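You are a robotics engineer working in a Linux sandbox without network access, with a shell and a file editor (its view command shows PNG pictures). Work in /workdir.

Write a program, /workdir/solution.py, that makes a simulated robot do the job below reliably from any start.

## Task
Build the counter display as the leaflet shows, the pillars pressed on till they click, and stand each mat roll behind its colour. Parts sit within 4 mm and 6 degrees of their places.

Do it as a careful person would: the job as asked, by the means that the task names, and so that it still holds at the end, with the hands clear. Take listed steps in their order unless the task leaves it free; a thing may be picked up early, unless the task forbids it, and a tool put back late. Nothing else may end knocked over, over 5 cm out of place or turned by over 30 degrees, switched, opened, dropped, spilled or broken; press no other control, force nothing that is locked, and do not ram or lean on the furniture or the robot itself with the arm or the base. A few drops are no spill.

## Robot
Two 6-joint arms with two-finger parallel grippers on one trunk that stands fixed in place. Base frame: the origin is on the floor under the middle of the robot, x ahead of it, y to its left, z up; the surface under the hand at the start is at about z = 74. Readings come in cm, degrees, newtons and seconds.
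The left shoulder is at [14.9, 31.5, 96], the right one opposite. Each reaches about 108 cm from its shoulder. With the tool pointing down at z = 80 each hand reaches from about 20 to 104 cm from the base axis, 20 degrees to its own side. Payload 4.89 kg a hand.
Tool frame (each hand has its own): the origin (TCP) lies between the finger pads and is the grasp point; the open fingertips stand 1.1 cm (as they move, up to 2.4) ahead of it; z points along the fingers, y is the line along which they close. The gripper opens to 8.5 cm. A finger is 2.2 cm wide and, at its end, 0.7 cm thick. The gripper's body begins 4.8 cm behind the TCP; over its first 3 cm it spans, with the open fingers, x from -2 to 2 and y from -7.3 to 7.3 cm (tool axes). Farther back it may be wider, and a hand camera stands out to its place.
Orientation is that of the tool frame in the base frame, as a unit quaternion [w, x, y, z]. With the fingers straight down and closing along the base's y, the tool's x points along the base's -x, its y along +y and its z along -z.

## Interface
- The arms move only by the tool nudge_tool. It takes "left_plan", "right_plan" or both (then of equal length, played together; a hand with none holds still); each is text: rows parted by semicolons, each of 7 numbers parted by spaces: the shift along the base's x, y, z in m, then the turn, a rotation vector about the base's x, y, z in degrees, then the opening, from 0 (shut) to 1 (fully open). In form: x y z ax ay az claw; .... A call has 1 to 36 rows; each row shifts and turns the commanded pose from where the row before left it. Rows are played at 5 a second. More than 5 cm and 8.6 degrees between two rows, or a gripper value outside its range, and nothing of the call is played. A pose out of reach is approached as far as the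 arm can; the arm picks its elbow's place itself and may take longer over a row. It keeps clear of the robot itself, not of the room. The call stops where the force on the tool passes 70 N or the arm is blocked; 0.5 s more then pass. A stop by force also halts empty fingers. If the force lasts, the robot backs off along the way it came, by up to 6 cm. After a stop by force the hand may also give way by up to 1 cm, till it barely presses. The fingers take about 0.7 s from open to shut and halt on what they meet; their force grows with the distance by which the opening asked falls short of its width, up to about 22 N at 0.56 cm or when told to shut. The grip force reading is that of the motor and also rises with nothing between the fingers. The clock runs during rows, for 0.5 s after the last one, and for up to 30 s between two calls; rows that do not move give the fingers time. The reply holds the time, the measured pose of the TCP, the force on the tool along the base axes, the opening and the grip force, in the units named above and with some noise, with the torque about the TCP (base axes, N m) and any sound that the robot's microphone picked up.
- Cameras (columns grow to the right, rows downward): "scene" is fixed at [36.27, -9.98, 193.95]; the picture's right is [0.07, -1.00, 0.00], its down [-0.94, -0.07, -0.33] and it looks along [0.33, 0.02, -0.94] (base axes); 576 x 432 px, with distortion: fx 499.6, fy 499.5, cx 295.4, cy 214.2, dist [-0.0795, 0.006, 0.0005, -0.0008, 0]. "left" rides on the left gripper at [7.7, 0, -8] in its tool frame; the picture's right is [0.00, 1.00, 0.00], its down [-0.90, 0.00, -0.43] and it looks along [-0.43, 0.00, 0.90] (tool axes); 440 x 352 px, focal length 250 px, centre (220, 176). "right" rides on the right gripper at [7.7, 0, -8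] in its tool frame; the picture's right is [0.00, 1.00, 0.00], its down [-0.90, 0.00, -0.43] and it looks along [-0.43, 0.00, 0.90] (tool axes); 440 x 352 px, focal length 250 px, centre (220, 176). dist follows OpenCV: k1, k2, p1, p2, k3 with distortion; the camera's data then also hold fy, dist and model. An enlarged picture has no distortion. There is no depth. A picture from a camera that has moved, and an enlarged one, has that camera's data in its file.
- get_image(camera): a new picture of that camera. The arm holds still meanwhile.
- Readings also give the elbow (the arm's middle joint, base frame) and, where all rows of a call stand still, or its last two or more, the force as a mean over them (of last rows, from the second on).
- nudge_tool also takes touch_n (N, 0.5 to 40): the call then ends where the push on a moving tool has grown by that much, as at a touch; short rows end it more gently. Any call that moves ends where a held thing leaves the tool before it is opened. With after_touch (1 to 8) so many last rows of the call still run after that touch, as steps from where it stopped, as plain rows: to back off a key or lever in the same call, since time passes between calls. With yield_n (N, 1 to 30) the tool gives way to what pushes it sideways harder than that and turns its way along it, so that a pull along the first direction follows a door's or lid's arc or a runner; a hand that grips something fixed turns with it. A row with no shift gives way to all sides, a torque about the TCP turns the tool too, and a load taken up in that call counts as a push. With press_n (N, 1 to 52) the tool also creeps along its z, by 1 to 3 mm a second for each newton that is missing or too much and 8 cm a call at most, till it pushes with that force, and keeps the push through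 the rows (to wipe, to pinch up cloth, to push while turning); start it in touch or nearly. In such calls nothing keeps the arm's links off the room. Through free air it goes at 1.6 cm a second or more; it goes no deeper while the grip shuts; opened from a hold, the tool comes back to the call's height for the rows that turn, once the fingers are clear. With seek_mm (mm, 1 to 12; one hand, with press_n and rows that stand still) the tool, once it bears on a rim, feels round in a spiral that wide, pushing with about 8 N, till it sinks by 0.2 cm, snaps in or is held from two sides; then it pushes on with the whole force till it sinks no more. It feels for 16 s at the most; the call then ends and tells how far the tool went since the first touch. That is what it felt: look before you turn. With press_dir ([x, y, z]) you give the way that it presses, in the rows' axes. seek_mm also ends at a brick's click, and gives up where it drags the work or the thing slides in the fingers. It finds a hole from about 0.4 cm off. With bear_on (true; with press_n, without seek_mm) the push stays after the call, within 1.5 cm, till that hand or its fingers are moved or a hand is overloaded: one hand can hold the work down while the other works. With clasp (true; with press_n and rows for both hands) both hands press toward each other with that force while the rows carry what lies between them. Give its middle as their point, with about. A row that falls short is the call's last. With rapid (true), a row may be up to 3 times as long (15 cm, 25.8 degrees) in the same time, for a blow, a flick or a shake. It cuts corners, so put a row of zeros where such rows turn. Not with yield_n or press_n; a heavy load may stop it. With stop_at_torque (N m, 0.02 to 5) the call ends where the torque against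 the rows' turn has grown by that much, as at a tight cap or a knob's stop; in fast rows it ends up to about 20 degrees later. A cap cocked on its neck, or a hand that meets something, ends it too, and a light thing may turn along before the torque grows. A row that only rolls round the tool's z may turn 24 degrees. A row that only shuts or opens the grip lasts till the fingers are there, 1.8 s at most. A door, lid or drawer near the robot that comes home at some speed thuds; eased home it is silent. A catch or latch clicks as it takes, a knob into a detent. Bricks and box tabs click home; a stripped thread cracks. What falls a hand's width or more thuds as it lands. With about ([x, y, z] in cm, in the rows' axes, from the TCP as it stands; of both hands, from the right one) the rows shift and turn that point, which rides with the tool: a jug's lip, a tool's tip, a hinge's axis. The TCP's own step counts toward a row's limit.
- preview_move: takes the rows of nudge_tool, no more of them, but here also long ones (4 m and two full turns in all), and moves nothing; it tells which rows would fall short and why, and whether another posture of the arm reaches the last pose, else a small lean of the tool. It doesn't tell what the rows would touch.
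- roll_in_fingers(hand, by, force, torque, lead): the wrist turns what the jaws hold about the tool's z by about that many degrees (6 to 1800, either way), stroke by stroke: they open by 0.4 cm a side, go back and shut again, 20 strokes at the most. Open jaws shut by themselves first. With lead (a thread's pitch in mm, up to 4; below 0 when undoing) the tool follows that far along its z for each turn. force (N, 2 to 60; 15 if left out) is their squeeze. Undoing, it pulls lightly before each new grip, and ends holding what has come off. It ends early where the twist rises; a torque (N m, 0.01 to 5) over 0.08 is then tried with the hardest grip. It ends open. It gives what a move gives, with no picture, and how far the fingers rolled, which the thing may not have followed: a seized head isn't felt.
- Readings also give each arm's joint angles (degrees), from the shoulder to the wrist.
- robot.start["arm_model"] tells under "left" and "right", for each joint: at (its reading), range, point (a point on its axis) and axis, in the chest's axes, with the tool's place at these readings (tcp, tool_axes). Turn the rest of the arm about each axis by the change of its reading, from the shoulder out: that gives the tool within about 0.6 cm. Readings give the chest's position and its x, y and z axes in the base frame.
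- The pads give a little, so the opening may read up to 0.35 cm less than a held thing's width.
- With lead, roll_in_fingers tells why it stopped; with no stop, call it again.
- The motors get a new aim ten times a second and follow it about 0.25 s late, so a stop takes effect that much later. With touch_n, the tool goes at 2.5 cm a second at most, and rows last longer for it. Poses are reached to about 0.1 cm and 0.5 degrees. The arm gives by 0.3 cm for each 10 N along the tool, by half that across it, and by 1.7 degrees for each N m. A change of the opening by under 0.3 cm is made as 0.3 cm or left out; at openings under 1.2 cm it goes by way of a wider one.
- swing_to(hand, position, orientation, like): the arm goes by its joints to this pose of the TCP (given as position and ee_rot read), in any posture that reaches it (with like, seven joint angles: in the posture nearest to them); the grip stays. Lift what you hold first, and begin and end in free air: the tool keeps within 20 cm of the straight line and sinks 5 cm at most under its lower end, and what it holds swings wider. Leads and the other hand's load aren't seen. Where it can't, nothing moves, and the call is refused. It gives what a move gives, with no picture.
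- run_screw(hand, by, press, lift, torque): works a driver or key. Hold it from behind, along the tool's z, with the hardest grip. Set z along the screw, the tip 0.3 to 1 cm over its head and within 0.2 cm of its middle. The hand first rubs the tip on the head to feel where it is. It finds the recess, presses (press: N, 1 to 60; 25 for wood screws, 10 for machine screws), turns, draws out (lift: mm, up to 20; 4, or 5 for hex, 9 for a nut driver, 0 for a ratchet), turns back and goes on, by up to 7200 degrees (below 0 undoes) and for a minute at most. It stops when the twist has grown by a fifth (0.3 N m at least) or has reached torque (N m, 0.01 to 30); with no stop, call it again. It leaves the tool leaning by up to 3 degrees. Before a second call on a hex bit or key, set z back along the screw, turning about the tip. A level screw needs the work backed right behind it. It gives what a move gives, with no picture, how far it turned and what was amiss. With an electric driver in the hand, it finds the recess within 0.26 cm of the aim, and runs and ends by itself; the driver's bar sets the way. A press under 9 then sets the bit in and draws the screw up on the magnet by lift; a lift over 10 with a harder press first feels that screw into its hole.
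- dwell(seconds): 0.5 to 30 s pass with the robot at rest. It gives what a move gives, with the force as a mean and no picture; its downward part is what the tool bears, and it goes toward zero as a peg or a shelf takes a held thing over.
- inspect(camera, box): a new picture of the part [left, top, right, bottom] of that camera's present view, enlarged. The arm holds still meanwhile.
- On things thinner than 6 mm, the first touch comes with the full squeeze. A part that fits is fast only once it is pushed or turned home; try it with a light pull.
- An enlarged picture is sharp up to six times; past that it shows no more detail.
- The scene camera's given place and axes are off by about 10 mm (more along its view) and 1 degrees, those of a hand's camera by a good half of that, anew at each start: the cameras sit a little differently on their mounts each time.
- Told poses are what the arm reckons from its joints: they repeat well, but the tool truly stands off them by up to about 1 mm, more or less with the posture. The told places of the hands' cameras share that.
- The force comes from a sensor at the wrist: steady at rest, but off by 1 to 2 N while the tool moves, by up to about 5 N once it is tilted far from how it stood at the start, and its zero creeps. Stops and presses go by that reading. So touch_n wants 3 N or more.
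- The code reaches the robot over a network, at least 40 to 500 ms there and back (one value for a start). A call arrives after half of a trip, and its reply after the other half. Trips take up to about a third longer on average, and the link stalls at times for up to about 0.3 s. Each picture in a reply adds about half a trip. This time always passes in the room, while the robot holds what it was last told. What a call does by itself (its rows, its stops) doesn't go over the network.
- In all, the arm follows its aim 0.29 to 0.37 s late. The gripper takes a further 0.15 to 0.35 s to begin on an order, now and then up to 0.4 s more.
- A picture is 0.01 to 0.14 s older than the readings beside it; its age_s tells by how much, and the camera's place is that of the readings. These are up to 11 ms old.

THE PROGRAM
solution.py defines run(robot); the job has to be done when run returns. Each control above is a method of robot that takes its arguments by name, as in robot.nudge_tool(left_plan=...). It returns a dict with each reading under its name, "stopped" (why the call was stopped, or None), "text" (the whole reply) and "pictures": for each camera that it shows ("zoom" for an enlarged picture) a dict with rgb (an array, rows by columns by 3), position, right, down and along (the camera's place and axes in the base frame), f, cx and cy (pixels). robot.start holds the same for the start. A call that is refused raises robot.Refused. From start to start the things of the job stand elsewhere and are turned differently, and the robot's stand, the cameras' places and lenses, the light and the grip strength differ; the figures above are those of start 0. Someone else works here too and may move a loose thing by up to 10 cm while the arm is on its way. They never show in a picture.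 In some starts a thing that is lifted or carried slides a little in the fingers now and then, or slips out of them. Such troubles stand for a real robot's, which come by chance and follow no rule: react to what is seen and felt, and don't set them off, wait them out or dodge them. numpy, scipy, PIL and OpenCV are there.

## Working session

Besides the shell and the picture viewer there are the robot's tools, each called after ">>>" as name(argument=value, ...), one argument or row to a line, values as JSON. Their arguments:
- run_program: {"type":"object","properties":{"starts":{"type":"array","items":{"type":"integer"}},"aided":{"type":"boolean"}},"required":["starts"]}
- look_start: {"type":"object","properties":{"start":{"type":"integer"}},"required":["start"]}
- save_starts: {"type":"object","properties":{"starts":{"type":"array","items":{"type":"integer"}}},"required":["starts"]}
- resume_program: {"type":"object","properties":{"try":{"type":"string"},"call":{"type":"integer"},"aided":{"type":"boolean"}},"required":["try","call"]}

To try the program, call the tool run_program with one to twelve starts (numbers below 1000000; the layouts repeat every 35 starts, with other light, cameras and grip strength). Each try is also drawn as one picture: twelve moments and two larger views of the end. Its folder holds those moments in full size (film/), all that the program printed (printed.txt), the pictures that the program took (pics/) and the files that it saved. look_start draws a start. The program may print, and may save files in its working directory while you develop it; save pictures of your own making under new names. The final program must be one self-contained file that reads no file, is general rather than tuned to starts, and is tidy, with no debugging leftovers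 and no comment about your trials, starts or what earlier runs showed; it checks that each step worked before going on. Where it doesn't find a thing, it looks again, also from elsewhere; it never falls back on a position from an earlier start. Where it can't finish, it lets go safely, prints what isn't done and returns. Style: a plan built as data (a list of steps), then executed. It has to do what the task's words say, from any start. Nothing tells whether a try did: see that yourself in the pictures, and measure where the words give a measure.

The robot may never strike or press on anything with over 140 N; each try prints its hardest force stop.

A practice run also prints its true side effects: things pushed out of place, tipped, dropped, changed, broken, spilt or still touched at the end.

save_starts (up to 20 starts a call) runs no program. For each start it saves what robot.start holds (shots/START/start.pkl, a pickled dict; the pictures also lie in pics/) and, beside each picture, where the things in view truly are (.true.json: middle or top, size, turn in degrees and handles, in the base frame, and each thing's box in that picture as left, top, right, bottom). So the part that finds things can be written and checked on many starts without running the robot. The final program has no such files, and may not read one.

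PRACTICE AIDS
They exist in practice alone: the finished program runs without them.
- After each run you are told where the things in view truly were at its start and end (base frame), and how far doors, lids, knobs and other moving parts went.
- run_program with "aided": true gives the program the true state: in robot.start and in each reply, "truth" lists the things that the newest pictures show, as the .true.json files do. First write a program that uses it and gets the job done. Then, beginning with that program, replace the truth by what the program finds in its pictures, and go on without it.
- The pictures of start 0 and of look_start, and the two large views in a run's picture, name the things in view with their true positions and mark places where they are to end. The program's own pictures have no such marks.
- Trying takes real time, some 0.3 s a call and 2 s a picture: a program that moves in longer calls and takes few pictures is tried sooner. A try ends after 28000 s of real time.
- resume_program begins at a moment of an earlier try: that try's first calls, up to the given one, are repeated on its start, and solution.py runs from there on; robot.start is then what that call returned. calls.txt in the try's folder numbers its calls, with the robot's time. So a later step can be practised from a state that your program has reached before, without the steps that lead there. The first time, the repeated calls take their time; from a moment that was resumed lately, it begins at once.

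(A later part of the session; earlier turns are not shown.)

```bash
cd /workdir && cat src/p3_vision.py
```

```text
# ---------------------------------------------------------------- pictures

TABLE_COLOUR = np.array([120, 150, 180], np.float32)
HUES = [(TABLE, -0.22, 0.18), (FLOOR, -0.27, -0.21), (WHITE, 0.02, -0.03), (WOOD, 0.22, -0.32),
        (RED, 1.0, -0.08), (PINK, 0.45, 0.13), (PURPLE, 0.4, 0.45), (PURPLE, 0.8, 0.7)]


def white_balance(colour, usual):
    """The gains that give the table its known colour; the usual ones where it hardly shows."""
    red, green, blue = colour.transpose(2, 0, 1)
    table = (blue > 1.2 * red) & (blue > 1.07 * green) & (green > 1.06 * red) & (blue > 80)
    return TABLE_COLOUR / np.median(colour[table], axis=0) if table.mean() > 0.15 else usual


def colour_labels(colour, clipped):
    """What each pixel shows. A channel that is clipped may in truth be brighter than it reads."""
    logs, misfit = np.log(colour + 6).transpose(2, 0, 1), []
    for _, redder, bluer in HUES:
        levels = np.stack([logs[0] - redder, logs[1], logs[2] - bluer])
        red, green, blue = np.where(clipped, 0.25 * levels + 0.75 * levels.max(0), levels)
        misfit.append((red - green) ** 2 + (blue - green) ** 2)
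    labels = np.array([hue[0] for hue in HUES], np.uint8)[np.argmin(misfit, axis=0)]
    light, blueness = colour.mean(2), logs[2] - logs[0]
    labels[(labels == WHITE) & (blueness > 0.08) & (light < 215) & ~clipped[0]] = TABLE
    labels[(labels & (WHITE | TABLE) > 0) & (light < 112 - 115 * blueness.clip(0, 0.5))] = DARK
    labels[clipped.all(0)] = WHITE
    return labels


class Picture:
    """A hand camera's picture: its colours, their labels and the camera's pose."""

    def __init__(self, shot, pose, gains):
        self.pose, self.focal = pose, shot["f"]
        self.centre = np.array([shot["cx"], shot["cy"]]) - 0.5
        self.size = np.array(shot["rgb"].shape[1::-1])
        colour = cv2.GaussianBlur(np.float32(shot["rgb"]), (0, 0), 0.7)
        self.gains = white_balance(colour, gains)
        self.colour = colour * self.gains
        self.labels = colour_labels(self.colour, colour.transpose(2, 0, 1) > 240)

    def project(self, points):
        local = (points - self.pose[:3, 3]) @ self.pose[:3, :3]
        depth = np.maximum(local[..., 2], 0.5)
        return self.focal * local[..., :2] / depth[..., None] + self.centre, depth

    def ahead(self, solid):
        """The corners of that part of a solid which lies ahead of the camera."""
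        corners = solid.corners()
        depth = (corners - self.pose[:3, 3]) @ self.pose[:3, 2] - 2
        front = depth > 0
        share = depth[front, None] / (depth[front, None] - depth[~front])
        cuts = corners[front, None] + share[..., None] * (corners[~front] - corners[front, None])
        return np.vstack([corners[front], cuts.reshape(-1, 3)])

    def read(self, image, pixels, mode=cv2.INTER_NEAREST):
        return cv2.remap(image, np.float32(pixels), None, mode, borderValue=0)

    def rays(self, step):
        """The directions, in the camera's frame, through the middles of squares so many pixels wide."""
        columns, rows = np.meshgrid(*(np.arange((step - 1) / 2, length, step) for length in self.size))
        rays = np.dstack([columns - self.centre[0], rows - self.centre[1], 0 * rows + self.focal])
        return rays / np.linalg.norm(rays, axis=2, keepdims=True)

    def blot(self, balls, margin):
        """Takes the labels off what these balls cover."""
        centres = apply(inv(self.pose), balls[:, :3])
        ahead = (centres[:, 2] > 0) & (np.linalg.norm(centres, axis=1) > balls[:, 3] + 3)
        centres, radii = centres[ahead], balls[ahead, 3] + margin
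        along = self.rays(4) @ centres.T
        covered = np.uint8(((centres ** 2).sum(1) - along ** 2 < radii ** 2).any(2))
        self.labels[cv2.resize(covered, self.size.tolist(), interpolation=cv2.INTER_NEAREST) > 0] = 0

    def labels_without(self, solids):
        labels = self.labels.copy()
        for corners in map(self.ahead, solids):
            if len(corners):
                hull = cv2.convexHull(np.int32(self.project(corners)[0] + 0.5))
                cv2.fillConvexPoly(labels, hull, 0)
                cv2.polylines(labels, [hull], True, 0, 3)
        return labels


# ---------------------------------------------------------------- searching the table

CELL = 0.5
GRID = np.stack(np.meshgrid(np.arange(48, 135, CELL), np.arange(-66, 66, CELL), indexing="ij"), -1)


def at_height(flat, height):
    return np.concatenate([flat, np.full(flat.shape[:-1] + (1,), TABLE_TOP + height)], -1)


def evidence(pictures, known, height, colours):
    """For each place at this height, how many pictures show: anything, these colours, others."""
    masks = [solid for thing in known for solid in thing.solids()
             if (solid.colours or WHITE | DARK | TABLE) & colours or solid.corners()[:, 2].max() > TABLE_TOP + height + 1]
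    points = at_height(GRID, height)
    labels = np.stack([p.read(p.labels_without(masks), p.project(points)[0]) for p in pictures])
    shown = (labels > 0, labels & colours > 0, (labels > 0) & (labels & (colours | FLOOR) == 0))
    return [np.float32(count.sum(0)) for count in shown]


def mean_over(region, counts):
    return cv2.filter2D(counts, -1, np.float32(region / region.sum()), borderType=cv2.BORDER_CONSTANT)


def table_share(pictures, known, width):
    """For each place, how much of a square this wide around it shows the bare table."""
    seen, table, _ = evidence(pictures, known, 0.0, TABLE)
    square = np.ones((int(width / CELL) | 1,) * 2)
    return mean_over(square, table / np.maximum(seen, 1)) / (mean_over(square, seen.clip(0, 1)) + 0.1)


def search(pictures, known, kind, rest, layers, yaws):
    """The likeliest places for a thing that rests so: its sections filled, their surroundings not."""
    reach = int((np.linalg.norm(Thing(kind, rest).corners()[:, :2], axis=1).max() + 2) / CELL)
    steps = np.arange(-reach, reach + 1) * CELL
    window = np.stack(np.meshgrid(steps, steps, indexing="ij"), -1)
    counts = [evidence(pictures, known, *layer) for layer in layers]
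    on_table = table_share(pictures, known, 12 + 2 * reach * CELL) > 0.12
    totals = []
    for yaw in yaws:
        thing, total = Thing(kind, shift(z=TABLE_TOP) @ turn(z=yaw) @ rest), 0
        for (height, _), (seen, alike, other) in zip(layers, counts):
            points = at_height(window, height)
            gap = thing.gap(points)
            for hole in thing.solids(HOLES):
                off_centre = np.linalg.norm((points - hole.pose[:3, 3])[..., :2], axis=-1)
                gap = np.maximum(gap, hole.half[0] - off_centre)
            inside, around = gap < 0.1, (gap > 0.4) & (gap < 1.4)
            filled = mean_over(inside, alike) / (mean_over(inside, seen) + 0.4)
            clear = (mean_over(around, other) + 0.1) / (mean_over(around, seen) + 0.2)
            total = total + on_table * filled * clear / len(layers)
        totals.append(total)
    best, turns = np.max(totals, axis=0), np.argmax(totals, axis=0)
    for _ in range(4):
        cell = np.unravel_index(best.argmax(), best.shape)
        pose = shift(*GRID[cell], TABLE_TOP) @ turn(z=yaws[turns[cell]]) @ rest
        yield best[cell], Thing(kind, pose)
        best = best * (np.linalg.norm(GRID - GRID[cell], axis=-1) > reach * CELL)


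# ---------------------------------------------------------------- fitting outlines

ROUGH, FINE = (1.2, 0.8, 0.5, 0.3), (0.5, 0.3, 0.2, 0.15)  # how far off edges are sought, in turn


def outline(picture, solid):
    """Points on a solid's outline and the outward directions there in the picture."""
    corners, eye = picture.ahead(solid), apply(inv(solid.pose), picture.pose[:3, 3])
    away = np.linalg.norm(eye)
    facing = abs(eye[solid.half.argmin()]) / away
    edge_on = facing < 0.2 or 2 * np.median(solid.half) * facing * picture.focal / away < 6
    if not len(corners) or (edge_on and solid.half.min() < 0.25 and not solid.is_rod):
        return np.zeros((0, 3)), np.zeros((0, 2))
    pixels = picture.project(corners)[0]
    first = cv2.convexHull(np.float32(pixels), returnPoints=False)[:, 0]
    second = np.roll(first, -1)
    sides = pixels[second] - pixels[first]
    lengths = np.hypot(*sides.T) + 1e-9
    normals = sides[:, ::-1] * [1, -1] / lengths[:, None]
    lengths = np.minimum(lengths, 900)
    ends = np.cumsum(lengths)
    along = np.linspace(0, ends[-1], int(max(ends[-1] / 6, 20)), endpoint=False)
    side = np.searchsorted(ends, along)
    left = ((ends[side] - along) / lengths[side])[:, None]
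    return corners[first[side]] * left + corners[second[side]] * (1 - left), normals[side]


def hole_outline(picture, hole):
    """Points on the rim of what shows through a hole, and the directions into it."""
    corners = hole.corners()
    rims = picture.project(corners)[0].reshape(2, -1, 2)
    tangents = (np.roll(rims, -1, 1) - np.roll(rims, 1, 1)).reshape(-1, 2)
    normals = tangents[:, ::-1] * [1, -1] / (np.hypot(*tangents.T)[:, None] + 1e-9)
    normals *= np.sign((normals * (rims.mean(1, keepdims=True) - rims).reshape(-1, 2)).sum(1))[:, None]
    eye, local = apply(inv(hole.pose), picture.pose[:3, 3]), apply(inv(hole.pose), corners)
    opposite = local + (eye - local) * (2 * local[:, 2:] / (local[:, 2:] - eye[2]))
    shows = np.hypot(*opposite[:, :2].T) < hole.half[0]
    return corners[shows], normals[shows]


def expected_edges(picture, thing, scene):
    """The points of a thing's outline that should show: point, direction and inner colours."""
    eye, parts = picture.pose[:3, 3], []
    own = thing.solids()
    around = [solid for other in scene if other is not thing for solid in other.solids()]
    rims = [(s, s, *outline(picture, s)) for s in own if s.colours]
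    rims += [(own[0], hole, *hole_outline(picture, hole)) for hole in thing.solids(HOLES)]
    for owner, rim, points, normals in rims:
        pixels = picture.project(points)[0]
        inside = ((pixels > 3) & (pixels < picture.size - 4)).all(1)
        parts += [np.column_stack([points, normals, np.full((len(points), 2), [
            rim.colours, next(k for k, s in enumerate(own) if s is owner)])])[inside]]
    edges = np.vstack(parts)
    edges = edges[::len(edges) // 400 + 1]
    points, normals, colours, owners = edges[:, :3], edges[:, 3:5], np.uint8(edges[:, 5]), edges[:, 6]
    pixels, depth = picture.project(points)
    beside = points + (normals @ picture.pose[:3, :2].T) * (3 * depth / picture.focal)[:, None]
    solids = own + around
    others = owners != np.arange(len(solids))[:, None]
    margins = [-0.06] * len(own) + [0.1] * len(around)
    hidden = np.array([s.entry(eye, points, m) for s, m in zip(solids, margins)]) < 1 - 0.3 / depth
    behind = np.where(others, [s.entry(eye, beside, 0 if s.colours else -0.03) for s in solids], np.inf)
    backdrop = np.array([s.colours for s in solids])[behind.argmin(0)] * np.isfinite(behind.min(0))
    shows = ~(hidden & others).any(0) & ((backdrop == 0) | (colours & backdrop != backdrop))
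    return points[shows], normals[shows], colours[shows]


def measure_edges(picture, points, normals, colours, span):
    """How many pixels outward of each point its edge lies: NaN if none, nothing if unseen."""
    pixels, depth = picture.project(points)
    reach = np.maximum(span * picture.focal / depth, 2.0)
    steps = np.arange(-int(2 * reach.max()) - 6, int(2 * reach.max()) + 7) / 2
    lines = pixels[:, None] + steps[:, None] * normals[:, None]
    across = (normals[:, ::-1] * [1, -1])[:, None]
    profile = sum(picture.read(picture.colour, lines + k * across, cv2.INTER_LINEAR) for k in (-1, 0, 1))
    labels = picture.read(picture.labels, lines)
    change = (profile[:, 6:-4] - profile[:, 4:-6]) / 3
    tint = profile[:, :-10] / (np.linalg.norm(profile[:, :-10], axis=2, keepdims=True) + 1)
    slope = np.linalg.norm(change - 0.78 * tint * (change * tint).sum(2, keepdims=True), axis=2)
    dark, white = colours[:, None] == DARK, colours[:, None] == WHITE
    inner, outer = labels[:, :-10], labels[:, 10:]
    outer = np.where(white & (outer & GAUDY > 0), 0, outer)  # a tag's rim would pass for the base's edge
    steps = steps[5:-5]
    step_out = (inner & colours[:, None] > 0) & (outer & colours[:, None] == 0) & (outer > 0)
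    # The pillars mirror their surroundings and the base's sides are white too: there the shade tells.
    light = np.log(profile[..., 2] + 1)
    drop = (light[:, :-10] - light[:, 10:]) * (outer > 0)
    dimmed = (np.maximum.accumulate(light, 1) - light)[:, :-10] > 0.12
    step_out |= dark & (inner & (DARK | TABLE | WHITE) > 0) & (drop < -0.14)
    step_out |= white & (inner == WHITE) & (drop > 0.08)
    step_out &= ~(white & dimmed)
    # In a glare the wood is nearly white, but still warmer than what is beside it.
    warmth = np.log(profile[..., 0] + 1) - light
    cooler = (warmth[:, :-10] > 0.1) & (warmth[:, 10:] < np.minimum(warmth[:, :-10] - 0.13, 0.1))
    step_out |= (colours[:, None] == WOOD) & (inner == WHITE) & (outer > 0) & cooler
    peak = (slope >= np.roll(slope, 1, 1)) & (slope >= np.roll(slope, -1, 1)) & (slope > 3)
    merit = np.sqrt(slope) * step_out * peak * np.maximum(1 - (steps / reach[:, None]) ** 2, 0)
    best, row = merit.argmax(1).clip(1, len(steps) - 2), np.arange(len(points))
    before, top, after = (slope[row, best + k] for k in (-1, 0, 1))
    offsets = steps[best] + 0.25 * (before - after) / np.minimum(before - 2 * top + after, -1e-6)
    middle = len(steps) // 2
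    seen = (inner[:, middle] > 0) & (outer[:, middle] > 0)
    return np.where(merit[row, best] > 0, offsets, np.nan), seen


class Freedom:
    """One unknown motion that things or cameras share, each about its own pivot."""

    def __init__(self, movers, spread, pivots=None):
        self.movers, self.spread = movers, np.array(spread, float)
        pivots = pivots or [mover.pose for mover in movers]
        self.pivots = [inv(mover.pose) @ pivot for mover, pivot in zip(movers, pivots)]
        self.amount = np.zeros(6)

    def effect(self, mover, points, pulls):
        if mover not in self.movers:
            return np.zeros((len(points), 6))
        frame = mover.pose @ self.pivots[self.movers.index(mover)]
        twist = np.radians(np.cross(points - frame[:3, 3], pulls))
        return np.hstack([pulls @ frame[:3, :3], twist @ frame[:3, :3]]) * self.spread

    def move(self, amount):
        self.amount += amount
        for mover, pivot in zip(self.movers, self.pivots):
            mover.pose = mover.pose @ pivot @ offset(amount * self.spread) @ inv(pivot)


def sliding(things, spread=2.0):
    """The freedom of things that may shift and turn together on the table."""
    pivot = shift(*things[0].middle())
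    spin = 0 if things[0].is_rod() and not things[0].is_lying() else 8 * spread
    return Freedom(things, [spread, spread, 0, 0, 0, spin], [pivot] * len(things))


def fit(pictures, things, freedoms, scene, spans):
    """Moves things and cameras within their freedoms till the outlines lie on the edges seen."""
    for span in spans:
        effects, errors, weights = [np.zeros((0, 6 * len(freedoms)))], [np.zeros(0)], [np.zeros(0)]
        for picture, thing in product(pictures, things):
            points, normals, colours = expected_edges(picture, thing, scene)
            if len(points) < 5:
                continue
            offsets = measure_edges(picture, points, normals, colours, span)[0]
            found = np.isfinite(offsets)
            points, normals, offsets = points[found], normals[found], offsets[found]
            pixels, depth = picture.project(points)
            slant = -((pixels - picture.centre) * normals).sum(1) / picture.focal
            pulls = np.column_stack([normals, slant]) @ picture.pose[:3, :3].T
            noise = np.hypot(0.4 * depth / picture.focal, max(0.015, (span - 0.2) / 4))
            effect = np.hstack([f.effect(thing, points, pulls) - f.effect(picture, points, pulls)
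                                for f in freedoms])
            effects.append(effect / noise[:, None])
            errors.append(offsets * depth / picture.focal / noise)
            weights.append(np.full(len(points), min(1, 30 / (len(points) + 1))))
        effect, error, weight = np.vstack(effects), np.concatenate(errors), np.concatenate(weights)
        moved = np.concatenate([f.amount for f in freedoms])
        step = np.zeros(len(moved))
        for tolerance in (8, 4, 2, 1.5, 1.5):
            trusted = effect.T * weight / (1 + ((error - effect @ step) / tolerance) ** 2) ** 2
            step = np.linalg.solve(trusted @ effect + np.eye(len(step)), trusted @ error - moved)
        for freedom, amount in zip(freedoms, step.reshape(-1, 6)):
            freedom.move(amount)


def support(pictures, things, scene, span=0.15):
    """The share of the things' outlines that is seen where it is expected."""
    found = expected = 0
    for picture, thing in product(pictures, things):
        points, normals, colours = expected_edges(picture, thing, scene)
        if len(points):
            offsets, seen = measure_edges(picture, points, normals, colours, span)
            found, expected = found + np.isfinite(offsets[seen]).sum(), expected + seen.sum()
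    return found / (expected + 5)


def likeness(picture, thing):
    """The share of a thing's area in a picture that has the colours which the thing has there."""
    solids, eye = thing.solids(), picture.pose[:3, 3]
    points = eye + picture.rays(4).reshape(-1, 3) @ picture.pose[:3, :3].T
    entries = np.array([solid.entry(eye, points, 0.02 * bool(solid.colours)) for solid in solids])
    colours = np.array([solid.colours for solid in solids])[entries.argmin(0)] * np.isfinite(entries.min(0))
    labels = picture.labels[2::4, 2::4].ravel()
    return np.count_nonzero(labels & colours) / (np.count_nonzero(labels * colours) + 1)


def needed(thing):
    """The support that confirms a thing. The deck needs more: a hole further on it looks alike."""
    return 0.72 if thing.kind == "deck" else 0.45


def follow(pictures, things, group, scene, spread=2.0):
    """Fits things near their place, and the group that moves along; tells whether they are there."""
    before, results = [member.pose for member in group], []
    for spans, doubt in ((FINE, 0), ((1.2, 0.8) + FINE, 0.03)):
        fit(pictures, things, [sliding(group, spread)], scene, spans)
        results.append((support(pictures, things, scene) - doubt, [member.pose for member in group]))
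        for member, pose in zip(group, before):
            member.pose = pose
        if results[-1][0] > 0.85:
            break
    score, poses = max(results, key=lambda result: result[0])
    if score > needed(things[0]):
        for member, pose in zip(group, poses):
            member.pose = pose
    return score > needed(things[0])


# ---------------------------------------------------------------- finding things

ALL_ROUND, HALF_ROUND = np.arange(0, 360, 6), np.arange(0, 180, 6)


def lying(radius, length):
    return shift(-length / 2, 0, radius) @ turn(y=90)


# For each kind the ways it may rest: its pose, the sections that give it away, the turns to try.
RESTS = {
    "base": [(np.eye(4), [(1.8, WHITE)], HALF_ROUND)],
    "deck": [(shift(z=height), [(height + 0.5, WOOD)], ALL_ROUND) for height in (0, 8)],
    "roll holder": [(np.eye(4), [(3.0, WOOD)], HALF_ROUND)],
    "card": [(shift(z=1.6), [(13.1, RED), (16.1, RED)], np.arange(-180, 0, 4))],
    "leaflet": [(np.eye(4), [(0.3, WHITE | WOOD | PINK | RED)], np.arange(-126, -53, 4))],
    "pillar": [(np.eye(4), [(h, DARK) for h in (1.0, 3.0, 5.5)], [0]),
               (lying(1.0, 7.0), [(1.0, DARK)], np.arange(0, 360, 12))],
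    **{kind: [(shift(z=0.6), [(15.4, colour)], [0]),
              (lying(1.6, 15.0), [(1.6, colour | WHITE)], np.arange(0, 180, 8))]
       for kind, colour in zip(COLUMNS, (RED, PINK, PURPLE))},
}


def variants(thing):
    """The poses that a search does not tell apart."""
    if thing.kind == "leaflet":
        return [Thing(thing.kind, thing.pose @ shift(x)) for x in (0, -6, 6)]
    if thing.kind == "pillar" and thing.is_lying():
        return [thing, Thing(thing.kind, thing.pose @ shift(z=6) @ turn(x=180))]
    return [thing]


def find(kind, pictures, known, rests=None):
    """The thing of this kind that the pictures show best besides the known ones, and how well."""
    best = (0, None)
    for rest in rests or RESTS[kind]:
        for score, thing in search(pictures, known, kind, *rest):
            if score < max(best[0], 0.15):
                break
            for guess in variants(thing):
                vague = (4, 3, 2) if kind == "leaflet" else ()
                fit(pictures, [guess], [sliding([guess], 4.0)], known, vague + ROUGH)
                merit = np.sqrt(score) * support(pictures, [guess], known, 0.2)
                best = max(best, (merit, guess), key=lambda pair: pair[0])
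    return best


HEIGHTS = np.arange(0.5, 26)
FLIPS = [np.eye(4), turn(x=180), turn(y=180), turn(z=180)]


def probes(part, dice):
    """A part's most telling solid, and points around its middle that have its colour or not."""
    body = part.solids()[0]
    solids = [solid for solid in part.solids() if solid.colours and not solid.colours & WHITE]
    points = part.middle() + dice.uniform(-1, 1, (4000, 3)) * (body.half + 2 * (body.half > 0.5))
    gap = np.min([solid.gap(points) for solid in solids], axis=0)
    for hole in part.solids(HOLES):
        gap = np.maximum(gap, hole.half[0] - np.hypot(*(points - hole.pose[:3, 3]).T[:2]))
    largest = max(solids, key=lambda solid: solid.half.prod())
    points -= largest.pose[:3, 3]
    return largest, points[gap < 0.1][:80], points[(gap > 0.6) & (gap < 2)][:120]


def search_space(pictures, known, kind):
    """The likeliest poses of a part at any height and slant: it is filled, its surroundings not."""
    part, dice = Thing(kind, np.eye(4)), np.random.default_rng(0)
    core, inside, around = probes(part, dice)
    masks = [thing for thing in known if thing.kind != "base"]
    seen, alike, _ = np.stack([evidence(pictures, masks, h, core.colours) for h in HEIGHTS], -1)
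    origin, steps = np.array([*GRID[0, 0], TABLE_TOP + HEIGHTS[0]]), np.array([CELL, CELL, 1])
    size = np.linalg.norm(part.solids()[0].half)
    promise = gaussian_filter((alike / (seen + 1)) ** 3, size / 5 / steps)
    promise *= table_share(pictures, known, 12 + 2 * size)[..., None] > 0.55
    promise[..., HEIGHTS > size + max(thing.middle()[2] - TABLE_TOP for thing in known)] = 0

    def share(points, turns, middles):
        cells = (points @ turns.as_matrix().transpose(0, 2, 1) + middles[:, None] - origin) / steps
        found, shown = (map_coordinates(counts, cells.T, order=1).mean(0) for counts in (alike, seen))
        return found / (shown + 0.5)

    for _ in range(5):
        spot = np.unravel_index(promise.argmax(), promise.shape) * steps + origin
        turns, middles = Rotation.random(3000, dice), np.tile(spot, (3000, 1))
        for spread in 0.3 * 0.7 ** np.arange(9):
            turns = Rotation.from_rotvec(dice.normal(0, spread, middles.shape)) * turns
            middles = middles + dice.normal(0, spread * size, middles.shape)
            scores = share(inside, turns, middles) * (1 - share(around, turns, middles))
            best = np.argsort(-scores)[:50].repeat(16)
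            turns, middles = turns[best], middles[best]
        pose = shift(*middles[0]) @ turn(*turns[0].as_rotvec(degrees=True))
        yield [Thing(kind, pose @ flip @ inv(core.pose)) for flip in FLIPS]
        promise[np.linalg.norm(GRID - spot[:2], axis=-1) < size] = 0


def tumbling(part, spread=2.0):
    """The freedom of a part that may have come to rest in any way."""
    return Freedom([part], [spread] * 3 + [8 * spread] * 3, [shift(*part.middle())])


def find_fallen(kind, pictures, known):
    """The part of this kind that the pictures show best in any pose, and its support."""
    best = (0, None)
    for guesses in search_space(pictures, known, kind):
        for guess in guesses:
            if kind not in ("pillar", "deck") or guess.pose[2, 2] > -0.5:  # not on peg or rail
                fit(pictures, [guess], [tumbling(guess)], known, (2, 1.5) + ROUGH + FINE)
                best = max(best, (support(pictures, [guess], known, 0.2), guess), key=lambda pair: pair[0])
        if best[0] > 0.8:
            break
    return best


def look_for(kind, pictures, known, may_have_fallen):
    """A further thing of this kind, or None."""
    score, thing = find(kind, pictures, known)
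    thing = thing if score > (0.42 if kind == "pillar" else 0.2) else None
    shown = support(pictures, [thing], known, 0.2) if thing else 0
    if may_have_fallen and shown < 0.85:
        rival_shown, rival = find_fallen(kind, pictures, known)
        if rival_shown > max(shown + 0.08, 0.72 if kind in ("pillar", "deck") else 0.55):
            return rival
    return thing


def adjust_cameras(pictures, marks, spans=(2, 1.5, 1, 1, 0.7, 0.5, 0.3)):
    """Fits some things and the mount of each hand's camera, given its pictures, to each other."""
    freedoms = [Freedom(own, [0.6] * 6) for own in pictures] + [sliding([mark]) for mark in marks]
    fit(sum(pictures, []), marks, freedoms, marks, spans)


def find_base(pictures):
    """Like find, for the base in the pictures of cameras that do not sit quite as told."""
    best = (0, None)
    for score, base in search(sum(pictures, []), [], "base", *RESTS["base"][0]):
        adjusted = [[copy(picture) for picture in own] for own in pictures]
        adjust_cameras(adjusted, [base])
        every = sum(adjusted, [])
        face_front(base, every)
        best = max(best, (score * support(every, [base], []), base), key=lambda pair: pair[0])
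    return best


def face_front(base, pictures):
    """Turns the model of the base so that its recesses lie where their rims show."""
    rims = np.vstack([1.7 * circle(24) + (x, y, 1.9) for x, y in RECESSES])

    def brightness(pose):
        values = []
        for picture in pictures:
            pixels = picture.project(apply(pose, rims)[None])[0]
            light = picture.read(picture.colour, pixels, cv2.INTER_LINEAR).mean(2)
            values.append(light[picture.read(picture.labels, pixels) & (WHITE | DARK) > 0])
        return np.concatenate(values + [[255]]).mean()

    base.pose = min(base.pose, base.pose @ turn(z=180), key=brightness)
```

```bash
cd /workdir && cat src/p4_motion.py
```

```text
# ---------------------------------------------------------------- the arms

def camera_pose(shot):
    pose = shift(*shot["position"])
    axes = np.column_stack([shot["right"], shot["down"], shot["along"]])
    pose[:3, :3] = Rotation.from_matrix(axes).as_matrix()
    return pose


class Arm:
    """One arm: its readings, its camera and what it holds."""

    def __init__(self, robot, side):
        self.robot, self.side = robot, side
        self.load, self.in_hand = None, None
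        self.grip, self.origin = None, None  # which grip the load is held with, and where it was
        self.heard = ""
        self.mount, self.hand_margin = np.eye(4), 0.7
        self.gains = np.ones(3, np.float32)
        self.read(robot.start)
        self.opening = self.gap
        told_tool = camera_pose(robot.start["pictures"][side]) @ inv(CAMERA)
        self.camera_shift = shift(*self.tool[:3, 3] - told_tool[:3, 3])

    def read(self, reply):
        w, x, y, z = reply[self.side + "_ee_rot"]
        tool = shift(*reply[self.side + "_position"])
        tool[:3, :3] = Rotation.from_quat([x, y, z, w]).as_matrix()
        self.set_tool(tool)
        self.gap = reply[self.side + "_finger_gap"]
        self.heard += str(reply.get("heard") or "")

    def call(self, control, **arguments):
        try:
            return getattr(self.robot, control)(**arguments)
        except self.robot.Refused as refusal:
            raise Trouble(f"refused: {refusal}") from None

    def set_tool(self, tool):
        self.tool = tool
        if self.load:
            self.load.pose = tool @ self.in_hand

    def hold(self, thing):
        self.load = thing
        self.in_hand = inv(self.tool) @ thing.pose if thing else None

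    def holds(self, part):
        width = HANDLING[part.kind].width
        return 0.8 * width - 0.2 < self.gap < width + 0.4

    def check_load(self):
        if self.load and not self.holds(self.load):
            raise Trouble(f"the {self.load.kind} has slipped out of the fingers")

    def carried(self):
        """The balls of hand and load in the tool frame."""
        load = Thing(self.load.kind, self.in_hand).solids()[:2] if self.load else []
        return np.vstack([hand_balls(self.gap)] + [solid.balls() for solid in load])

    def balls(self, tool=None):
        centres, radii = arm_balls(self.side, self.tool if tool is None else tool, self.carried())
        return np.nan_to_num(np.column_stack([centres[0], radii]))

    def load_rows(self):
        """Which of the balls belong to the load."""
        return slice(len(hand_balls(0)), len(self.carried()))

    def play(self, poses, opening=None, **options):
        """Goes through these poses; tells whether the motion was stopped on the way."""
        self.opening = self.opening if opening is None else opening
        claw = min(self.opening / FULL_GAP, 1)
        rows = [" ".join(f"{value:.5f}" for value in (*(b - a)[:3, 3] / 100, *turn_between(a, b), claw))
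                for a, b in zip([self.tool] + poses, poses)]
        for first in range(0, len(rows), 36):
            plan = {self.side + "_plan": "; ".join(rows[first:first + 36])}
            reply = self.call("nudge_tool", **plan, **options)
            self.read(reply)
            self.check_load()
            if reply["stopped"]:
                return True
        return False

    def take_way(self, way, opening=None):
        if self.play(way + way[-1:], opening) or distance(self.tool, way[-1]) > 1.5:
            raise Trouble("the arm was stopped on its way")

    def go(self, goal, step=2.0):
        self.take_way(straight(self.tool, goal, step))

    def feel(self, goal, force, step=0.5):
        """Goes straight on till the goal or a touch; tells whether it touched."""
        return self.play(straight(self.tool, goal, step), touch_n=force)

    def seek(self, force):
        """Feels round for the way in, then pushes straight down with this force."""
        self.play([self.tool] * 3, press_n=force, press_dir=[0, 0, -1], seek_mm=6)

    def set_opening(self, opening):
        self.play([self.tool], opening)

    def picture(self, around=None):
        """A picture of the hand's camera, enlarged around these points if any are given."""
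        if around is None:
            shot = self.call("get_image", camera=self.side)["pictures"][self.side]
        else:
            shot = self.call("inspect", camera=self.side, box=self.box_around(around))["pictures"]["zoom"]
        camera = self.camera_shift @ camera_pose(shot)
        self.set_tool(camera @ inv(CAMERA))
        picture = Picture(shot, camera @ self.mount, self.gains)
        hand = hand_balls(self.gap)
        picture.blot(np.column_stack([apply(self.tool, hand[:, :3]), hand[:, 3]]), self.hand_margin)
        self.gains = picture.gains
        return picture

    def box_around(self, points):
        whole = self.robot.start["pictures"][self.side]
        size = np.array(whole["rgb"].shape[1::-1])
        local = apply(inv(self.tool @ CAMERA @ self.mount), points)
        pixels = whole["f"] * local[:, :2] / np.maximum(local[:, 2:], 1) + (whole["cx"], whole["cy"])
        low, high = (pixels.min(0) - 12).clip(0, size), (pixels.max(0) + 12).clip(0, size)
        extent = size * np.clip(((high - low) / size).max(), 0.2, 1)
        corner = ((low + high - extent) / 2).clip(0, size - extent)
        return [int(value) for value in (*corner, *(corner + extent))]


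# ---------------------------------------------------------------- keeping clear

FAR = 4.0


def clearance(side, tools, carried, things, other_arm=None):
    """For each tool pose the least gap to the things and the other arm; -inf if out of reach."""
    tools = np.reshape(tools, (-1, 4, 4))
    gaps, within = np.full(len(tools), -np.inf), reachable(side, tools)
    if not within.any():
        return gaps
    centres, radii = arm_balls(side, tools[within], carried)
    radii = np.broadcast_to(radii, centres.shape[:2])
    least = np.full(radii.shape, FAR)
    for thing in things:
        corners = thing.corners()
        low, high = corners.min(0), corners.max(0)
        near = (np.abs(centres - (low + high) / 2) < (high - low) / 2 + radii[..., None] + FAR).all(-1)
        if near.any():
            least[near] = np.minimum(least[near], thing.gap(centres[near]) - radii[near])
    if other_arm is not None:
        apart = cdist(centres.reshape(-1, 3), other_arm[:, :3]) - other_arm[:, 3]
        least = np.minimum(least, apart.min(1).reshape(least.shape) - radii - 2)
    gaps[within] = least.min(1)
    return gaps


def strain(side, tools):
    """A cost that grows as the joints near their limits."""
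    joints = solve_arm(side, tools)[0]
    margin = np.minimum(joints - JOINT_LOW, JOINT_HIGH - joints)
    return np.nan_to_num((np.maximum(1 - margin / 20, 0) ** 2).sum(1), nan=np.inf)


def joint_way(side, start, goal):
    """The poses after start on the way by the joints, each within one row of the last."""
    first, last = solve_arm(side, [start, goal])[0]
    count = int(np.abs(last - first).max() / 8) + 1
    while True:
        way = [tool_at(side, first + (last - first) * k / count) for k in range(1, count)] + [goal]
        longest = max(max(distance(a, b) / 4.4, np.linalg.norm(turn_between(a, b)) / 8)
                      for a, b in zip([start] + way, way))
        if longest <= 1:
            return way
        count = int(count * longest) + 1


def plain_exits(side, end):
    """Ways out of a tight place, upward and towards the shoulder: cost, corner, last pose."""
    inward = (apply(MIRROR[side], SHOULDER) - end[:3, 3]) * [1, 1, 0]
    inward /= np.linalg.norm(inward)
    for up, back in product((0, 3, 6, 10, 14, 19, 25, 32), (0, 7, 16, 28)):
        for early in (0, 0.5) if up and back else (0,):
            yield up + 1.2 * back + early, shift(z=up * early) @ end, shift(*up * UP + back * inward) @ end


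def odd_exits(side, end):
    """The plain ways out and many more, in all directions and with the tool turning."""
    yield from plain_exits(side, end)
    dice = np.random.default_rng(0)
    for _ in range(300):
        way, spin = dice.uniform((-15, -15, 0), (15, 15, 25)), dice.normal(0, (12, 12, 70))
        corner = placed(turn(z=spin[2] * dice.random()) @ end, end[:3, 3] + UP * way[2] * dice.random())
        yield np.linalg.norm(way) + np.linalg.norm(spin) / 5, corner, placed(turn(*spin) @ end, end[:3, 3] + way)


def route(side, start, goal, gaps):
    """A way of one row per pose from start to goal, judged by the function gaps."""
    def free(exits, end):
        allowed, found, options = min(gaps([end])[0] - 0.1, 1.0), [], list(exits(side, end))
        for (cost, corner, via), room in zip(options, gaps([via for _, _, via in options])):
            if room > 2:
                way = [pose for a, b in ((end, corner), (corner, via)) if not np.allclose(a, b)
                       for pose in straight(a, b, 3)]
                rooms = gaps(way + [via])
                drags = any(room < -0.6 and np.hypot(*(pose - end)[:2, 3]) > 0.1 for pose, room in zip(way, rooms))
                if rooms.min() > allowed and not drags:
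                    found.append((cost + 25 * (room < 2.8), way))
        return sorted(found, key=lambda pair: pair[0])[:45]

    first = []
    if not reachable(side, start)[0]:
        near = [start @ offset(sign * size * row) for size in (1, 2.5, 4) for sign in (-1, 1)
                for row in np.diag([1, 1, 1, 2, 2, 2])]
        start = max(near, key=lambda tool: gaps([tool])[0])
        first = [start]
    if not reachable(side, [start, goal]).all():
        raise Trouble("the pose is out of reach")
    for exits in (plain_exits, odd_exits):
        pairs = product(free(exits, start), free(exits, goal))
        for (_, out), (_, into) in sorted(pairs, key=lambda pair: pair[0][0] + pair[1][0]):
            way = joint_way(side, ([start] + out)[-1], ([goal] + into)[-1])
            if gaps(way).min() > 2:
                return first + out + out[-1:] + way + ([goal] + into)[::-1]
    raise Trouble("no free way")


def viewpoints(side, point, away):
    """Tool poses whose camera sees this point, clear of the fingers, from so far away."""
    heading = np.degrees(np.arctan2(*(point - apply(MIRROR[side], SHOULDER))[1::-1]))
    turns = [pointing(heading + aside, tilt, roll) for tilt in (0, 15, 30, 45)
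             for aside in ((-45, 0, 45) if tilt else (0,)) for roll in range(-180, 180, 20)]
    sight = apply(CAMERA, np.array([0, -0.14, 0.99]) * away)
    return np.array([placed(tool, point - tool[:3, :3] @ sight) for tool in turns])


# ---------------------------------------------------------------- choosing grips

APPROACH = 5.0


@dataclass
class Handling:
    """How a kind of part is gripped. A grip is a cost and the tool's pose on the part."""
    width: float
    opening: float
    twins: list
    grips: list
    give: float = 1.0  # how freely the part sits across the pads


def grip(point, tilt, ahead, heading=0):
    """The tool, leaning by tilt, with this point of the part so far ahead of its TCP."""
    return shift(*point) @ pointing(heading, tilt) @ shift(z=-ahead)


def tip_grip(height, tilt, radius, room=0.17):
    """A grip with the fingertips' corners only, so far above what a lying rod rests on."""
    sine, cosine = np.sin(np.radians(abs(tilt))), abs(np.cos(np.radians(tilt)))
    return grip((0, 0, height), tilt, fingertip(2 * radius) - (radius - room - 1.1 * cosine) / sine)


def either_way(*tilts):
    return sorted({sign * tilt for tilt in tilts for sign in (1, -1)})


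def blind(tilt):
    """The cost of a grip that puts the camera over a rod's top, from where it misses the seat."""
    return BLIND * (tilt < -10)


BLIND = 20
ABOUT_AXIS = [turn(z=angle) for angle in range(0, 360, 15)]
ROLL_HANDLING = Handling(
    3.2, 4.7, ABOUT_AXIS + [twin @ shift(z=15) @ turn(x=180) for twin in ABOUT_AXIS],
    [(abs(tilt - 20) / 10 + cost, grip((0, 0, height), tilt, ahead)) for tilt in (0, 10, 20, 30, 45)
     for cost, height, ahead in ((0, 13.0, 0.8), (0.4, 13.8, 1.3))]
    + [(cost + blind(tilt), tip_grip(height, tilt, 1.6, 0.4))
       for cost, height in ((5, 11.5), (7, 13.8)) for tilt in either_way(45, 60)]
    + [(6 + abs(height - 7.5), tip_grip(height, tilt, 1.6, 0.5))
       for height in (7.5, 10.5, 13.5) for tilt in either_way(90, 115)])
HANDLING = {
    "pillar": Handling(
        2.0, 3.8, ABOUT_AXIS,
        [(abs(tilt - 10) / 30 + blind(tilt), grip((0, 0, 4.4), tilt, 0.7)) for tilt in either_way(0, 15, 30, 45)]
        + [(2 + abs(tilt) / 40 + blind(tilt), tip_grip(4.2, tilt, 1.0)) for tilt in either_way(45, 55, 65)]
        + [(4 + abs(height - 3), tip_grip(height, tilt, 1.0, 0.4))
           for height in (0.8, 2.0, 3.0, 4.0, 5.2) for tilt in either_way(60, 90, 120)]),
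    "deck": Handling(
        1.5, 3.6, [np.eye(4)],
        [(abs(tilt) / 25 + abs(x) / 3,
          grip((x, SLOT, 0.8 + 1.1 * np.sin(np.radians(abs(tilt)))), tilt, fingertip(1.5), heading))
         for x in either_way(0, 3) for tilt in either_way(0, 15, 30, 45) for heading in (0, 180)]),
    "card": Handling(
        0.4, 6.0, [np.eye(4), turn(z=180)],
        [(abs(tilt) / 30 + abs(x) / 6, grip((x, 0, 13.3), tilt, min(abs(tilt) / 26 - 1.2, 0.9)))
         for x in either_way(0, 3.5, 6.5) for tilt in either_way(0, 20, 40, 55, 70)],
        give=0.2),
    **dict.fromkeys(COLUMNS, ROLL_HANDLING),
}
SKEWS = either_way(0, 6, 12, 17, 22)


def room_around(thing, others):
    """The least gap between a thing and the others."""
    balls = np.vstack([solid.balls() for solid in thing.solids()[:2]])
    return min((other.gap(balls[:, :3]) - balls[:, 3]).min() for other in others)


def rise_to_free(thing, others, room=0.9):
    """How far a thing must go straight up to be so far clear of the others."""
    for rise in np.arange(2, 20, 0.5):
        if room_around(Thing(thing.kind, shift(z=rise) @ thing.pose), others) > room:
            break
    return rise


class Stance:
    """A part at a place, and what it costs to grip it or let it go there."""

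    def __init__(self, part, things, headroom=0.0, skews=(0,)):
        self.part, self.things, self.skews = part, things, skews
        self.handling = HANDLING[part.kind]
        self.rise = rise_to_free(part, things)
        self.lift = self.rise + headroom
        self.escape = rise_to_free(part, things, 2.8)
        self.known = {}

    def best(self, side, number):
        """The cost and the tool's pose for one of the part's grips, in its best variant."""
        if (side, number) not in self.known:
            hold = self.handling.grips[number][1]
            square = [self.part.pose @ twin @ hold for twin in self.handling.twins]
            tools = np.array([placed(turn(z=skew) @ tool, tool[:3, 3]) for skew in self.skews for tool in square])
            costs = np.repeat(np.abs(self.skews) / 2.5, len(self.handling.twins)) + self.costs(side, tools)
            self.known[side, number] = costs.min(), tools[costs.argmin()]
        return self.known[side, number]

    def gripped(self, side, number):
        """The part's pose, turned into the twin on which this grip is best."""
        return self.best(side, number)[1] @ inv(self.handling.grips[number][1])

    def costs(self, side, tools):
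        raised = shift(z=self.lift) @ tools
        costs = 2 * strain(side, tools) + strain(side, raised) + np.where(tools[:, 2, 2] < -0.2, 0, np.inf)
        costs += np.minimum(strain(side, shift(z=self.escape) @ tools), 2) / 2
        able = np.isfinite(costs)
        if able.any():
            hand = hand_balls(self.handling.opening)
            near = [tools[able] @ shift(z=-back) for back in (0, 1.5, 3, APPROACH)]
            above = [shift(z=self.lift * share) @ tools[able] for share in (0.3, 0.6, 1)]
            own = clearance(side, near, hand, [self.part, THE_TABLE]).reshape(4, -1).min(0)
            gaps = clearance(side, near + above, hand, self.things).reshape(7, -1).min(0)
            roll = solve_arm(side, tools[able])[0][:, 5]
            costs[able] += np.where((own > 0.15) & (gaps > 0.2), 3 * np.maximum(1 - gaps, 0) + np.abs(roll) / 400, np.inf)
        return costs


def choose_grip(source, target, tried=()):
    """The cheapest way to carry a part with one grip: cost, side, grip number."""
    best = (np.inf, None, None)
    grips = source.handling.grips
    for number in np.argsort([cost for cost, _ in grips]):
        for side in MIRROR:
            cost = grips[number][0] + 0.7 * tried.count((side, number))
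            for stance in (source, target):
                cost += stance.best(side, number)[0] if cost < best[0] else 0
            if cost < best[0]:
                best = (cost, side, number)
    return best
```

```bash
cd /workdir && sed -n 1,290p src/p6_job.py
```

```text
# ---------------------------------------------------------------- picking up and setting down

HEADROOM = 2.5


def with_holder(work, part):
    holders = [holder for holder in work.loose("card holder") if distance(holder.pose, part.pose) < 3]
    return [part] + (holders if part.kind == "card" else [])


def examine(work, pillar):
    """A closer look at a lying pillar, to tell at which end its peg is."""
    arm = work.take_turn("left" if pillar.middle()[1] > 0 else "right")
    work.view(arm, [pillar], (26, 32, 40), lambda sights, _: 5 * np.linalg.norm(sights + UP, axis=1))
    pictures = [arm.picture(np.vstack([pillar.corners() - 2, pillar.corners() + 2]))]
    guesses, others = variants(pillar), work.all_but(pillar)
    for guess in guesses:
        fit(pictures, [guess], [sliding([guess])], others, ROUGH + FINE)
    pillar.pose = max(guesses, key=lambda guess: support(pictures, [guess], others, 0.12)).pose
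    if not follow(pictures, [pillar], [pillar], work.things):
        raise Trouble("the pillar is not where it was")


def watch(work, arm, things):
    """Brings the other hand's camera to where it sees what this hand handles, and these things."""
    face, weight = things[0].pose[:3, 1], 9 if things[0].kind == "card" else 1
    work.view(work.other(arm), things, (34, 44, 56),
              lambda sights, _: 6 * np.abs(sights[:, 2] + 0.5) - weight * np.abs(sights @ face))


def watcher_picture(work, arm, around):
    picture = work.other(arm).picture(around)
    picture.blot(np.delete(arm.balls(), arm.load_rows(), 0), 0.6)
    return picture


def between_pads(tool, pose, hold):
    """The jaws centre a part and turn it to lie flat between them; along them it stays as it is."""
    slack = inv(tool) @ pose @ hold
    pitch = turn_between(np.eye(4), slack)[1]
    return tool @ offset([slack[0, 3], 0, slack[2, 3], 0, pitch, 0]) @ inv(hold)


def approach(work, source, side, number):
    """Brings an open hand to just before its grip on a part; returns the arm."""
    arm = work.take_turn(side)
    work.tried.append((side, number))
    work.travel(arm, source.best(side, number)[1] @ shift(z=-APPROACH), source.handling.opening)
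    return arm


def pick_up(work, arm, source, number):
    part, handling = source.part, source.handling
    hold, group = handling.grips[number][1], with_holder(work, part)
    on_part = inv(part.pose) @ source.best(arm.side, number)[1]
    around = np.vstack([part.corners() - 1, part.corners() + 1])
    if part.kind == "card":
        watch(work, arm, [part])
    picture = watcher_picture(work, arm, around) if part.kind == "card" else arm.picture(around)
    if not follow([picture], [part], group, work.things):
        raise Trouble(f"the {part.kind} is not where it was")
    goal = part.pose @ on_part
    arm.go(goal @ shift(z=-APPROACH))
    if arm.feel(goal, 5) and distance(arm.tool, goal) > 0.3:
        arm.go(arm.tool @ shift(z=-APPROACH))
        raise Trouble(f"something is in the way to the {part.kind}")
    arm.go(goal)
    arm.set_opening(0)
    if not arm.holds(part):
        let_go(arm, part)
        raise Trouble(f"the fingers missed the {part.kind}")
    twin = min(handling.twins, key=lambda t: np.abs(inv(t @ hold) @ on_part - np.eye(4)).sum())
    part.pose = part.pose @ twin
    motion = between_pads(arm.tool, part.pose, hold) @ inv(part.pose)
    for thing in group:
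        thing.pose = motion @ thing.pose
    part.squeeze = arm.gap / handling.width if part.kind in COLUMNS else 1.0
    arm.hold(part)
    arm.grip, arm.origin = number, part.pose
    gripped, axis = arm.tool, part.pose[:3, 2] * np.sign(part.pose[2, 2])
    try:
        arm.go(shift(*(axis if axis[2] > 0.95 else UP) * (source.rise + 0.5)) @ gripped, 1.2)
    except Trouble:
        if arm.holds(part):
            arm.feel(gripped, 4)
            let_go(arm, part)
        raise


def let_go(arm, part):
    """Eases the grip, so that the part settles between the pads, then opens and backs off."""
    arm.hold(None)
    part.squeeze = 1.0
    arm.play([arm.tool] * 3, HANDLING[part.kind].width + 0.4)
    arm.set_opening(HANDLING[part.kind].opening)
    arm.go(arm.tool @ shift(z=-APPROACH), 1.5)


def set_down(work, arm, pose):
    """Lowers the load at a free place till it bears on something, and lets go of it."""
    part = arm.load
    rise = rise_to_free(Thing(part.kind, pose), work.all_but(part))
    work.park(work.other(arm))
    work.travel(arm, shift(z=rise + HEADROOM) @ pose @ inv(arm.in_hand))
    find_in_hand(work, arm, [arm.picture(part.corners())])
    if not arm.feel(shift(z=rise) @ pose @ inv(arm.in_hand), 8):
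        arm.feel(shift(z=-1.5) @ pose @ inv(arm.in_hand), 4)
    let_go(arm, part)


def free_places(work, part, near):
    """The stances of a part on the bare table, the nearest to this point first."""
    others = work.all_but(part)
    rests = [turn(z=yaw) for yaw in (range(0, 360, 30) if part.kind == "deck" else [0])]
    if part.is_rod() and part.is_lying():
        rests += [turn(z=yaw) @ RESTS[part.kind][1][0] for yaw in range(0, 360, 45)]
    for x, y in sorted(GRID[::8, ::8].reshape(-1, 2), key=lambda place: np.linalg.norm(place - near)):
        for rest in rests:
            resting = Thing(part.kind, shift(x, y, TABLE_TOP) @ rest)
            if work.is_over_table(resting) and room_around(resting, others) > 2.5:
                yield Stance(resting, others, HEADROOM)


def put_down(work, arm):
    """Frees a hand of its load: the card goes back into its holder, other parts onto the table."""
    if arm.load.kind == "card":
        return set_down(work, arm, arm.origin)
    for stop in free_places(work, arm.load, arm.origin[:2, 3]):
        pose = stop.gripped(arm.side, arm.grip)
        tools = [shift(z=height) @ pose @ inv(arm.in_hand) for height in (0, stop.lift)]
        if stop.best(arm.side, arm.grip)[0] < 2 and reachable(arm.side, tools).all():
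            return set_down(work, arm, pose)
    raise Trouble(f"no room for the {arm.load.kind}")


def slides(work, rod):
    """The shifts along its axis that take a lying rod to where it can be gripped, shortest first."""
    others, axis = work.all_but(rod), rod.pose[:3, 2] * (1, 1, 0)
    for length in sorted(either_way(*range(4, 25, 2)), key=abs):
        track = [shift(*step) for step in np.linspace(0 * axis, length * axis, abs(length))]
        rooms = [room_around(Thing(rod.kind, step @ rod.pose), others) for step in track]
        end = Stance(Thing(rod.kind, track[-1] @ rod.pose), others)
        if min(rooms) > min(rooms[0], 0) - 0.5 and work.is_over_table(end.part):
            if choose_grip(end, end)[0] < np.inf:
                yield track


def slide_free(work, rod):
    """Presses the shut fingers on a lying rod that no grip serves for, and drags it free."""
    top = shift(*rod.middle() + rod.solids()[0].half[0] * UP) @ turn(z=yaw_of(rod.pose @ turn(y=-90)))
    tools = [top @ pointing(heading, tilt) @ shift(-1.1 * np.sign(tilt), 0, -fingertip(0))
             for tilt in sorted(either_way(0, 20, 35), key=abs) for heading in range(0, 360, 45)]
    for track in slides(work, rod):
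        for tool, side in product(tools, MIRROR):
            way = [shift(z=height) @ step @ tool for height in (0, APPROACH) for step in track]
            if clearance(side, way, hand_balls(0), work.all_but(rod)).min() > 0.15:
                arm = work.take_turn(side)
                work.travel(arm, shift(z=APPROACH) @ tool, 0)
                arm.feel(shift(z=-0.5) @ tool, 4)
                arm.play(straight(arm.tool, track[-1] @ arm.tool, 0.6), press_n=5, press_dir=[0, 0, -1])
                return arm.go(shift(z=APPROACH) @ arm.tool)
    raise Trouble(f"no grip serves for the {rod.kind}")


def move_over(work, source, target):
    """Takes a part to a place on the table from which one grip brings it to its target."""
    if choose_grip(source, source)[0] < np.inf:
        for stop in free_places(work, source.part, target.part.middle()[:2] - (12, 0)):
            cost, side, number = choose_grip(source, stop, work.tried)
            if cost < np.inf and choose_grip(stop, target)[0] < 8:
                arm = approach(work, source, side, number)
                pick_up(work, arm, source, number)
                return set_down(work, arm, stop.gripped(side, number))
    raise Trouble(f"no grip serves for the {source.part.kind}")


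# ---------------------------------------------------------------- putting in

# How far a part may be off in the fingers: slid down, turned as well, anyhow, or once measured.
SLID = np.array([0.1, 0.08, 0.5, 0.4, 0.3, 0.4])
TURNED = np.array([0.1, 0.08, 0.5, 0.4, 4.0, 0.4])
ASKEW = np.array([1.0, 0.1, 1.0, 1.0, 10.0, 1.0])
STEADY = np.array([0.08, 0.04, 0.1, 0.2, 0.2, 0.2])
ACROSS = np.array([0, 1, 0, 1, 0, 1])  # which of these go across the pads
# Where else a part may have got to in the fingers, how far off that may be, and how doubtful it is.
SLIPS = [(shift(z=z), SLID, 0.04 * abs(z)) for z in (1, -1, -2, -3)] + [(shift(z=-0.5), ASKEW, 0.15)]
SLIPS += [(turn(y=pitch), TURNED, 0.04) for pitch in either_way(5, 11)]
WIDE_SLIPS = [(shift(x), ASKEW, 0.12) for x in either_way(2, 4, 6)]
CLICK_FORCE = 20
SLOT_PLAY = 3  # by so many degrees the card may lean in its slot
WATCHED = ("deck", "card")  # the hand that holds these cannot see where they go
AIMS = 0.3 * np.vstack([np.zeros((2, 3)), circle(6)[[1, 4, 2, 5, 0, 3]], 2 * circle(4)])


def level_frame(tool):
    """The frame at the fingers with z upward and y along the line on which they close."""
    return placed(turn(z=np.degrees(np.arctan2(-tool[0, 1], tool[1, 1]))), tool[:3, 3])


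def play_in_hand(arm, part, play):
    return Freedom([part], play * HANDLING[part.kind].give ** ACROSS, [level_frame(arm.tool)])


def find_in_hand(work, arm, pictures):
    """Measures how the load sits in the fingers, in which it may have slid or turned; False if unseen."""
    part, others, frame = arm.load, work.all_but(arm.load), level_frame(arm.tool)
    start = between_pads(arm.tool, part.pose, HANDLING[part.kind].grips[arm.grip][1])

    def fitted(slip, play, doubt):
        guess = replace(part, pose=frame @ slip @ inv(frame) @ start)
        fit(pictures, [guess], [play_in_hand(arm, guess, play)], others, ROUGH + FINE)
        if part.kind in COLUMNS:  # its bands tell best how far a roll has slid
            doubt += 1.5 * (0.9 - likeness(pictures[0], guess))
        return max(support([p], [guess], others, 0.12) for p in pictures) - doubt, guess

    def better(best, rivals, apart):
        """A rival counts only where it differs from the simpler guess by more than the noise."""
        unlike = [rival for rival in rivals if np.abs(rival[1].corners() - best[1].corners()).max() > apart]
        return max([best] + unlike, key=lambda pair: pair[0])

    score, guess = better(fitted(np.eye(4), SLID, 0), [fitted(np.eye(4), TURNED, 0)], 0.3)
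    if score < 0.75:
        slips = SLIPS + WIDE_SLIPS * (part.kind in WATCHED)
        score, guess = better((score, guess), [fitted(*slip) for slip in slips], 0.5)
    if score > 0.3:
        part.pose = guess.pose
        arm.hold(part)
    return score > 0.3


def pictures_of(work, arm, part, seat, enlarged=True):
    """Pictures of a part and its seat: that of the working hand, then that of the watching one."""
    carrier = work.carrier()
    around = (carrier.pose @ seat)[:3, 3] + (4 if part.kind == "pillar" else 7) * circle(8)
    pictures = [arm.picture(np.vstack([part.corners(), around]) if enlarged else None)]
    if part.kind in WATCHED:
        both = np.vstack([part.corners(), carrier.corners()])
        pictures.append(watcher_picture(work, arm, both if enlarged else None))
    return pictures


def relate(work, pictures, part, freedom):
    """Fits a part and the display in the same pictures; tells whether the display is there."""
    marks, before = work.marks(), [member.pose for member in work.display]
    cameras = [Freedom([picture], [0.12] * 3 + [0.2] * 3) for picture in pictures]
    follow(pictures, marks, work.display, work.things, 0.7)
    fit(pictures, marks + [part], [sliding(work.display, 0.3), freedom] + cameras, work.things, FINE)
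    if support(pictures, marks, work.things) > needed(marks[0]):
        return True
    for member, pose in zip(work.display, before):
        member.pose = pose
    return False


def sight_in(work, arm, seat):
    """Measures how the load sits in the hand and where the display stands; False if it is gone."""
    part = arm.load
    pictures = pictures_of(work, arm, part, seat)
    if not find_in_hand(work, arm, pictures) and work.setbacks < 2:  # later on, touch has to tell
        raise Trouble(f"the {part.kind} has shifted too far in the fingers")
    if not relate(work, pictures, part, play_in_hand(arm, part, STEADY)):
        part.pose = arm.tool @ arm.in_hand
        return False
    arm.hold(part)
    return True


def hover(work, arm, place):
    """Carries the load to above its place on the base; returns the seat on the carrier."""
    part = arm.load
    target = Stance(Thing(part.kind, work.display[0].pose @ place), work.all_but(part), HEADROOM)
    if target.best(arm.side, arm.grip)[0] == np.inf:
        raise Trouble(f"this grip does not serve for the {part.kind}")
    seated = target.gripped(arm.side, arm.grip)
    work.park(work.other(arm))
    work.travel(arm, shift(z=target.lift) @ seated @ inv(arm.in_hand))
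    if part.kind in WATCHED:
        watch(work, arm, [part] + work.marks())
    return inv(work.carrier().pose) @ seated, target.rise


def line_up(work, arm, seat, rise):
    """Brings the load straight over its seat, so high above it; False if the display is gone."""
    for _ in range(4):
        if not sight_in(work, arm, seat):
            return False
        wanted = shift(z=rise) @ work.carrier().pose @ seat
        error = replace(arm.load, pose=wanted).corners() - arm.load.corners()
```

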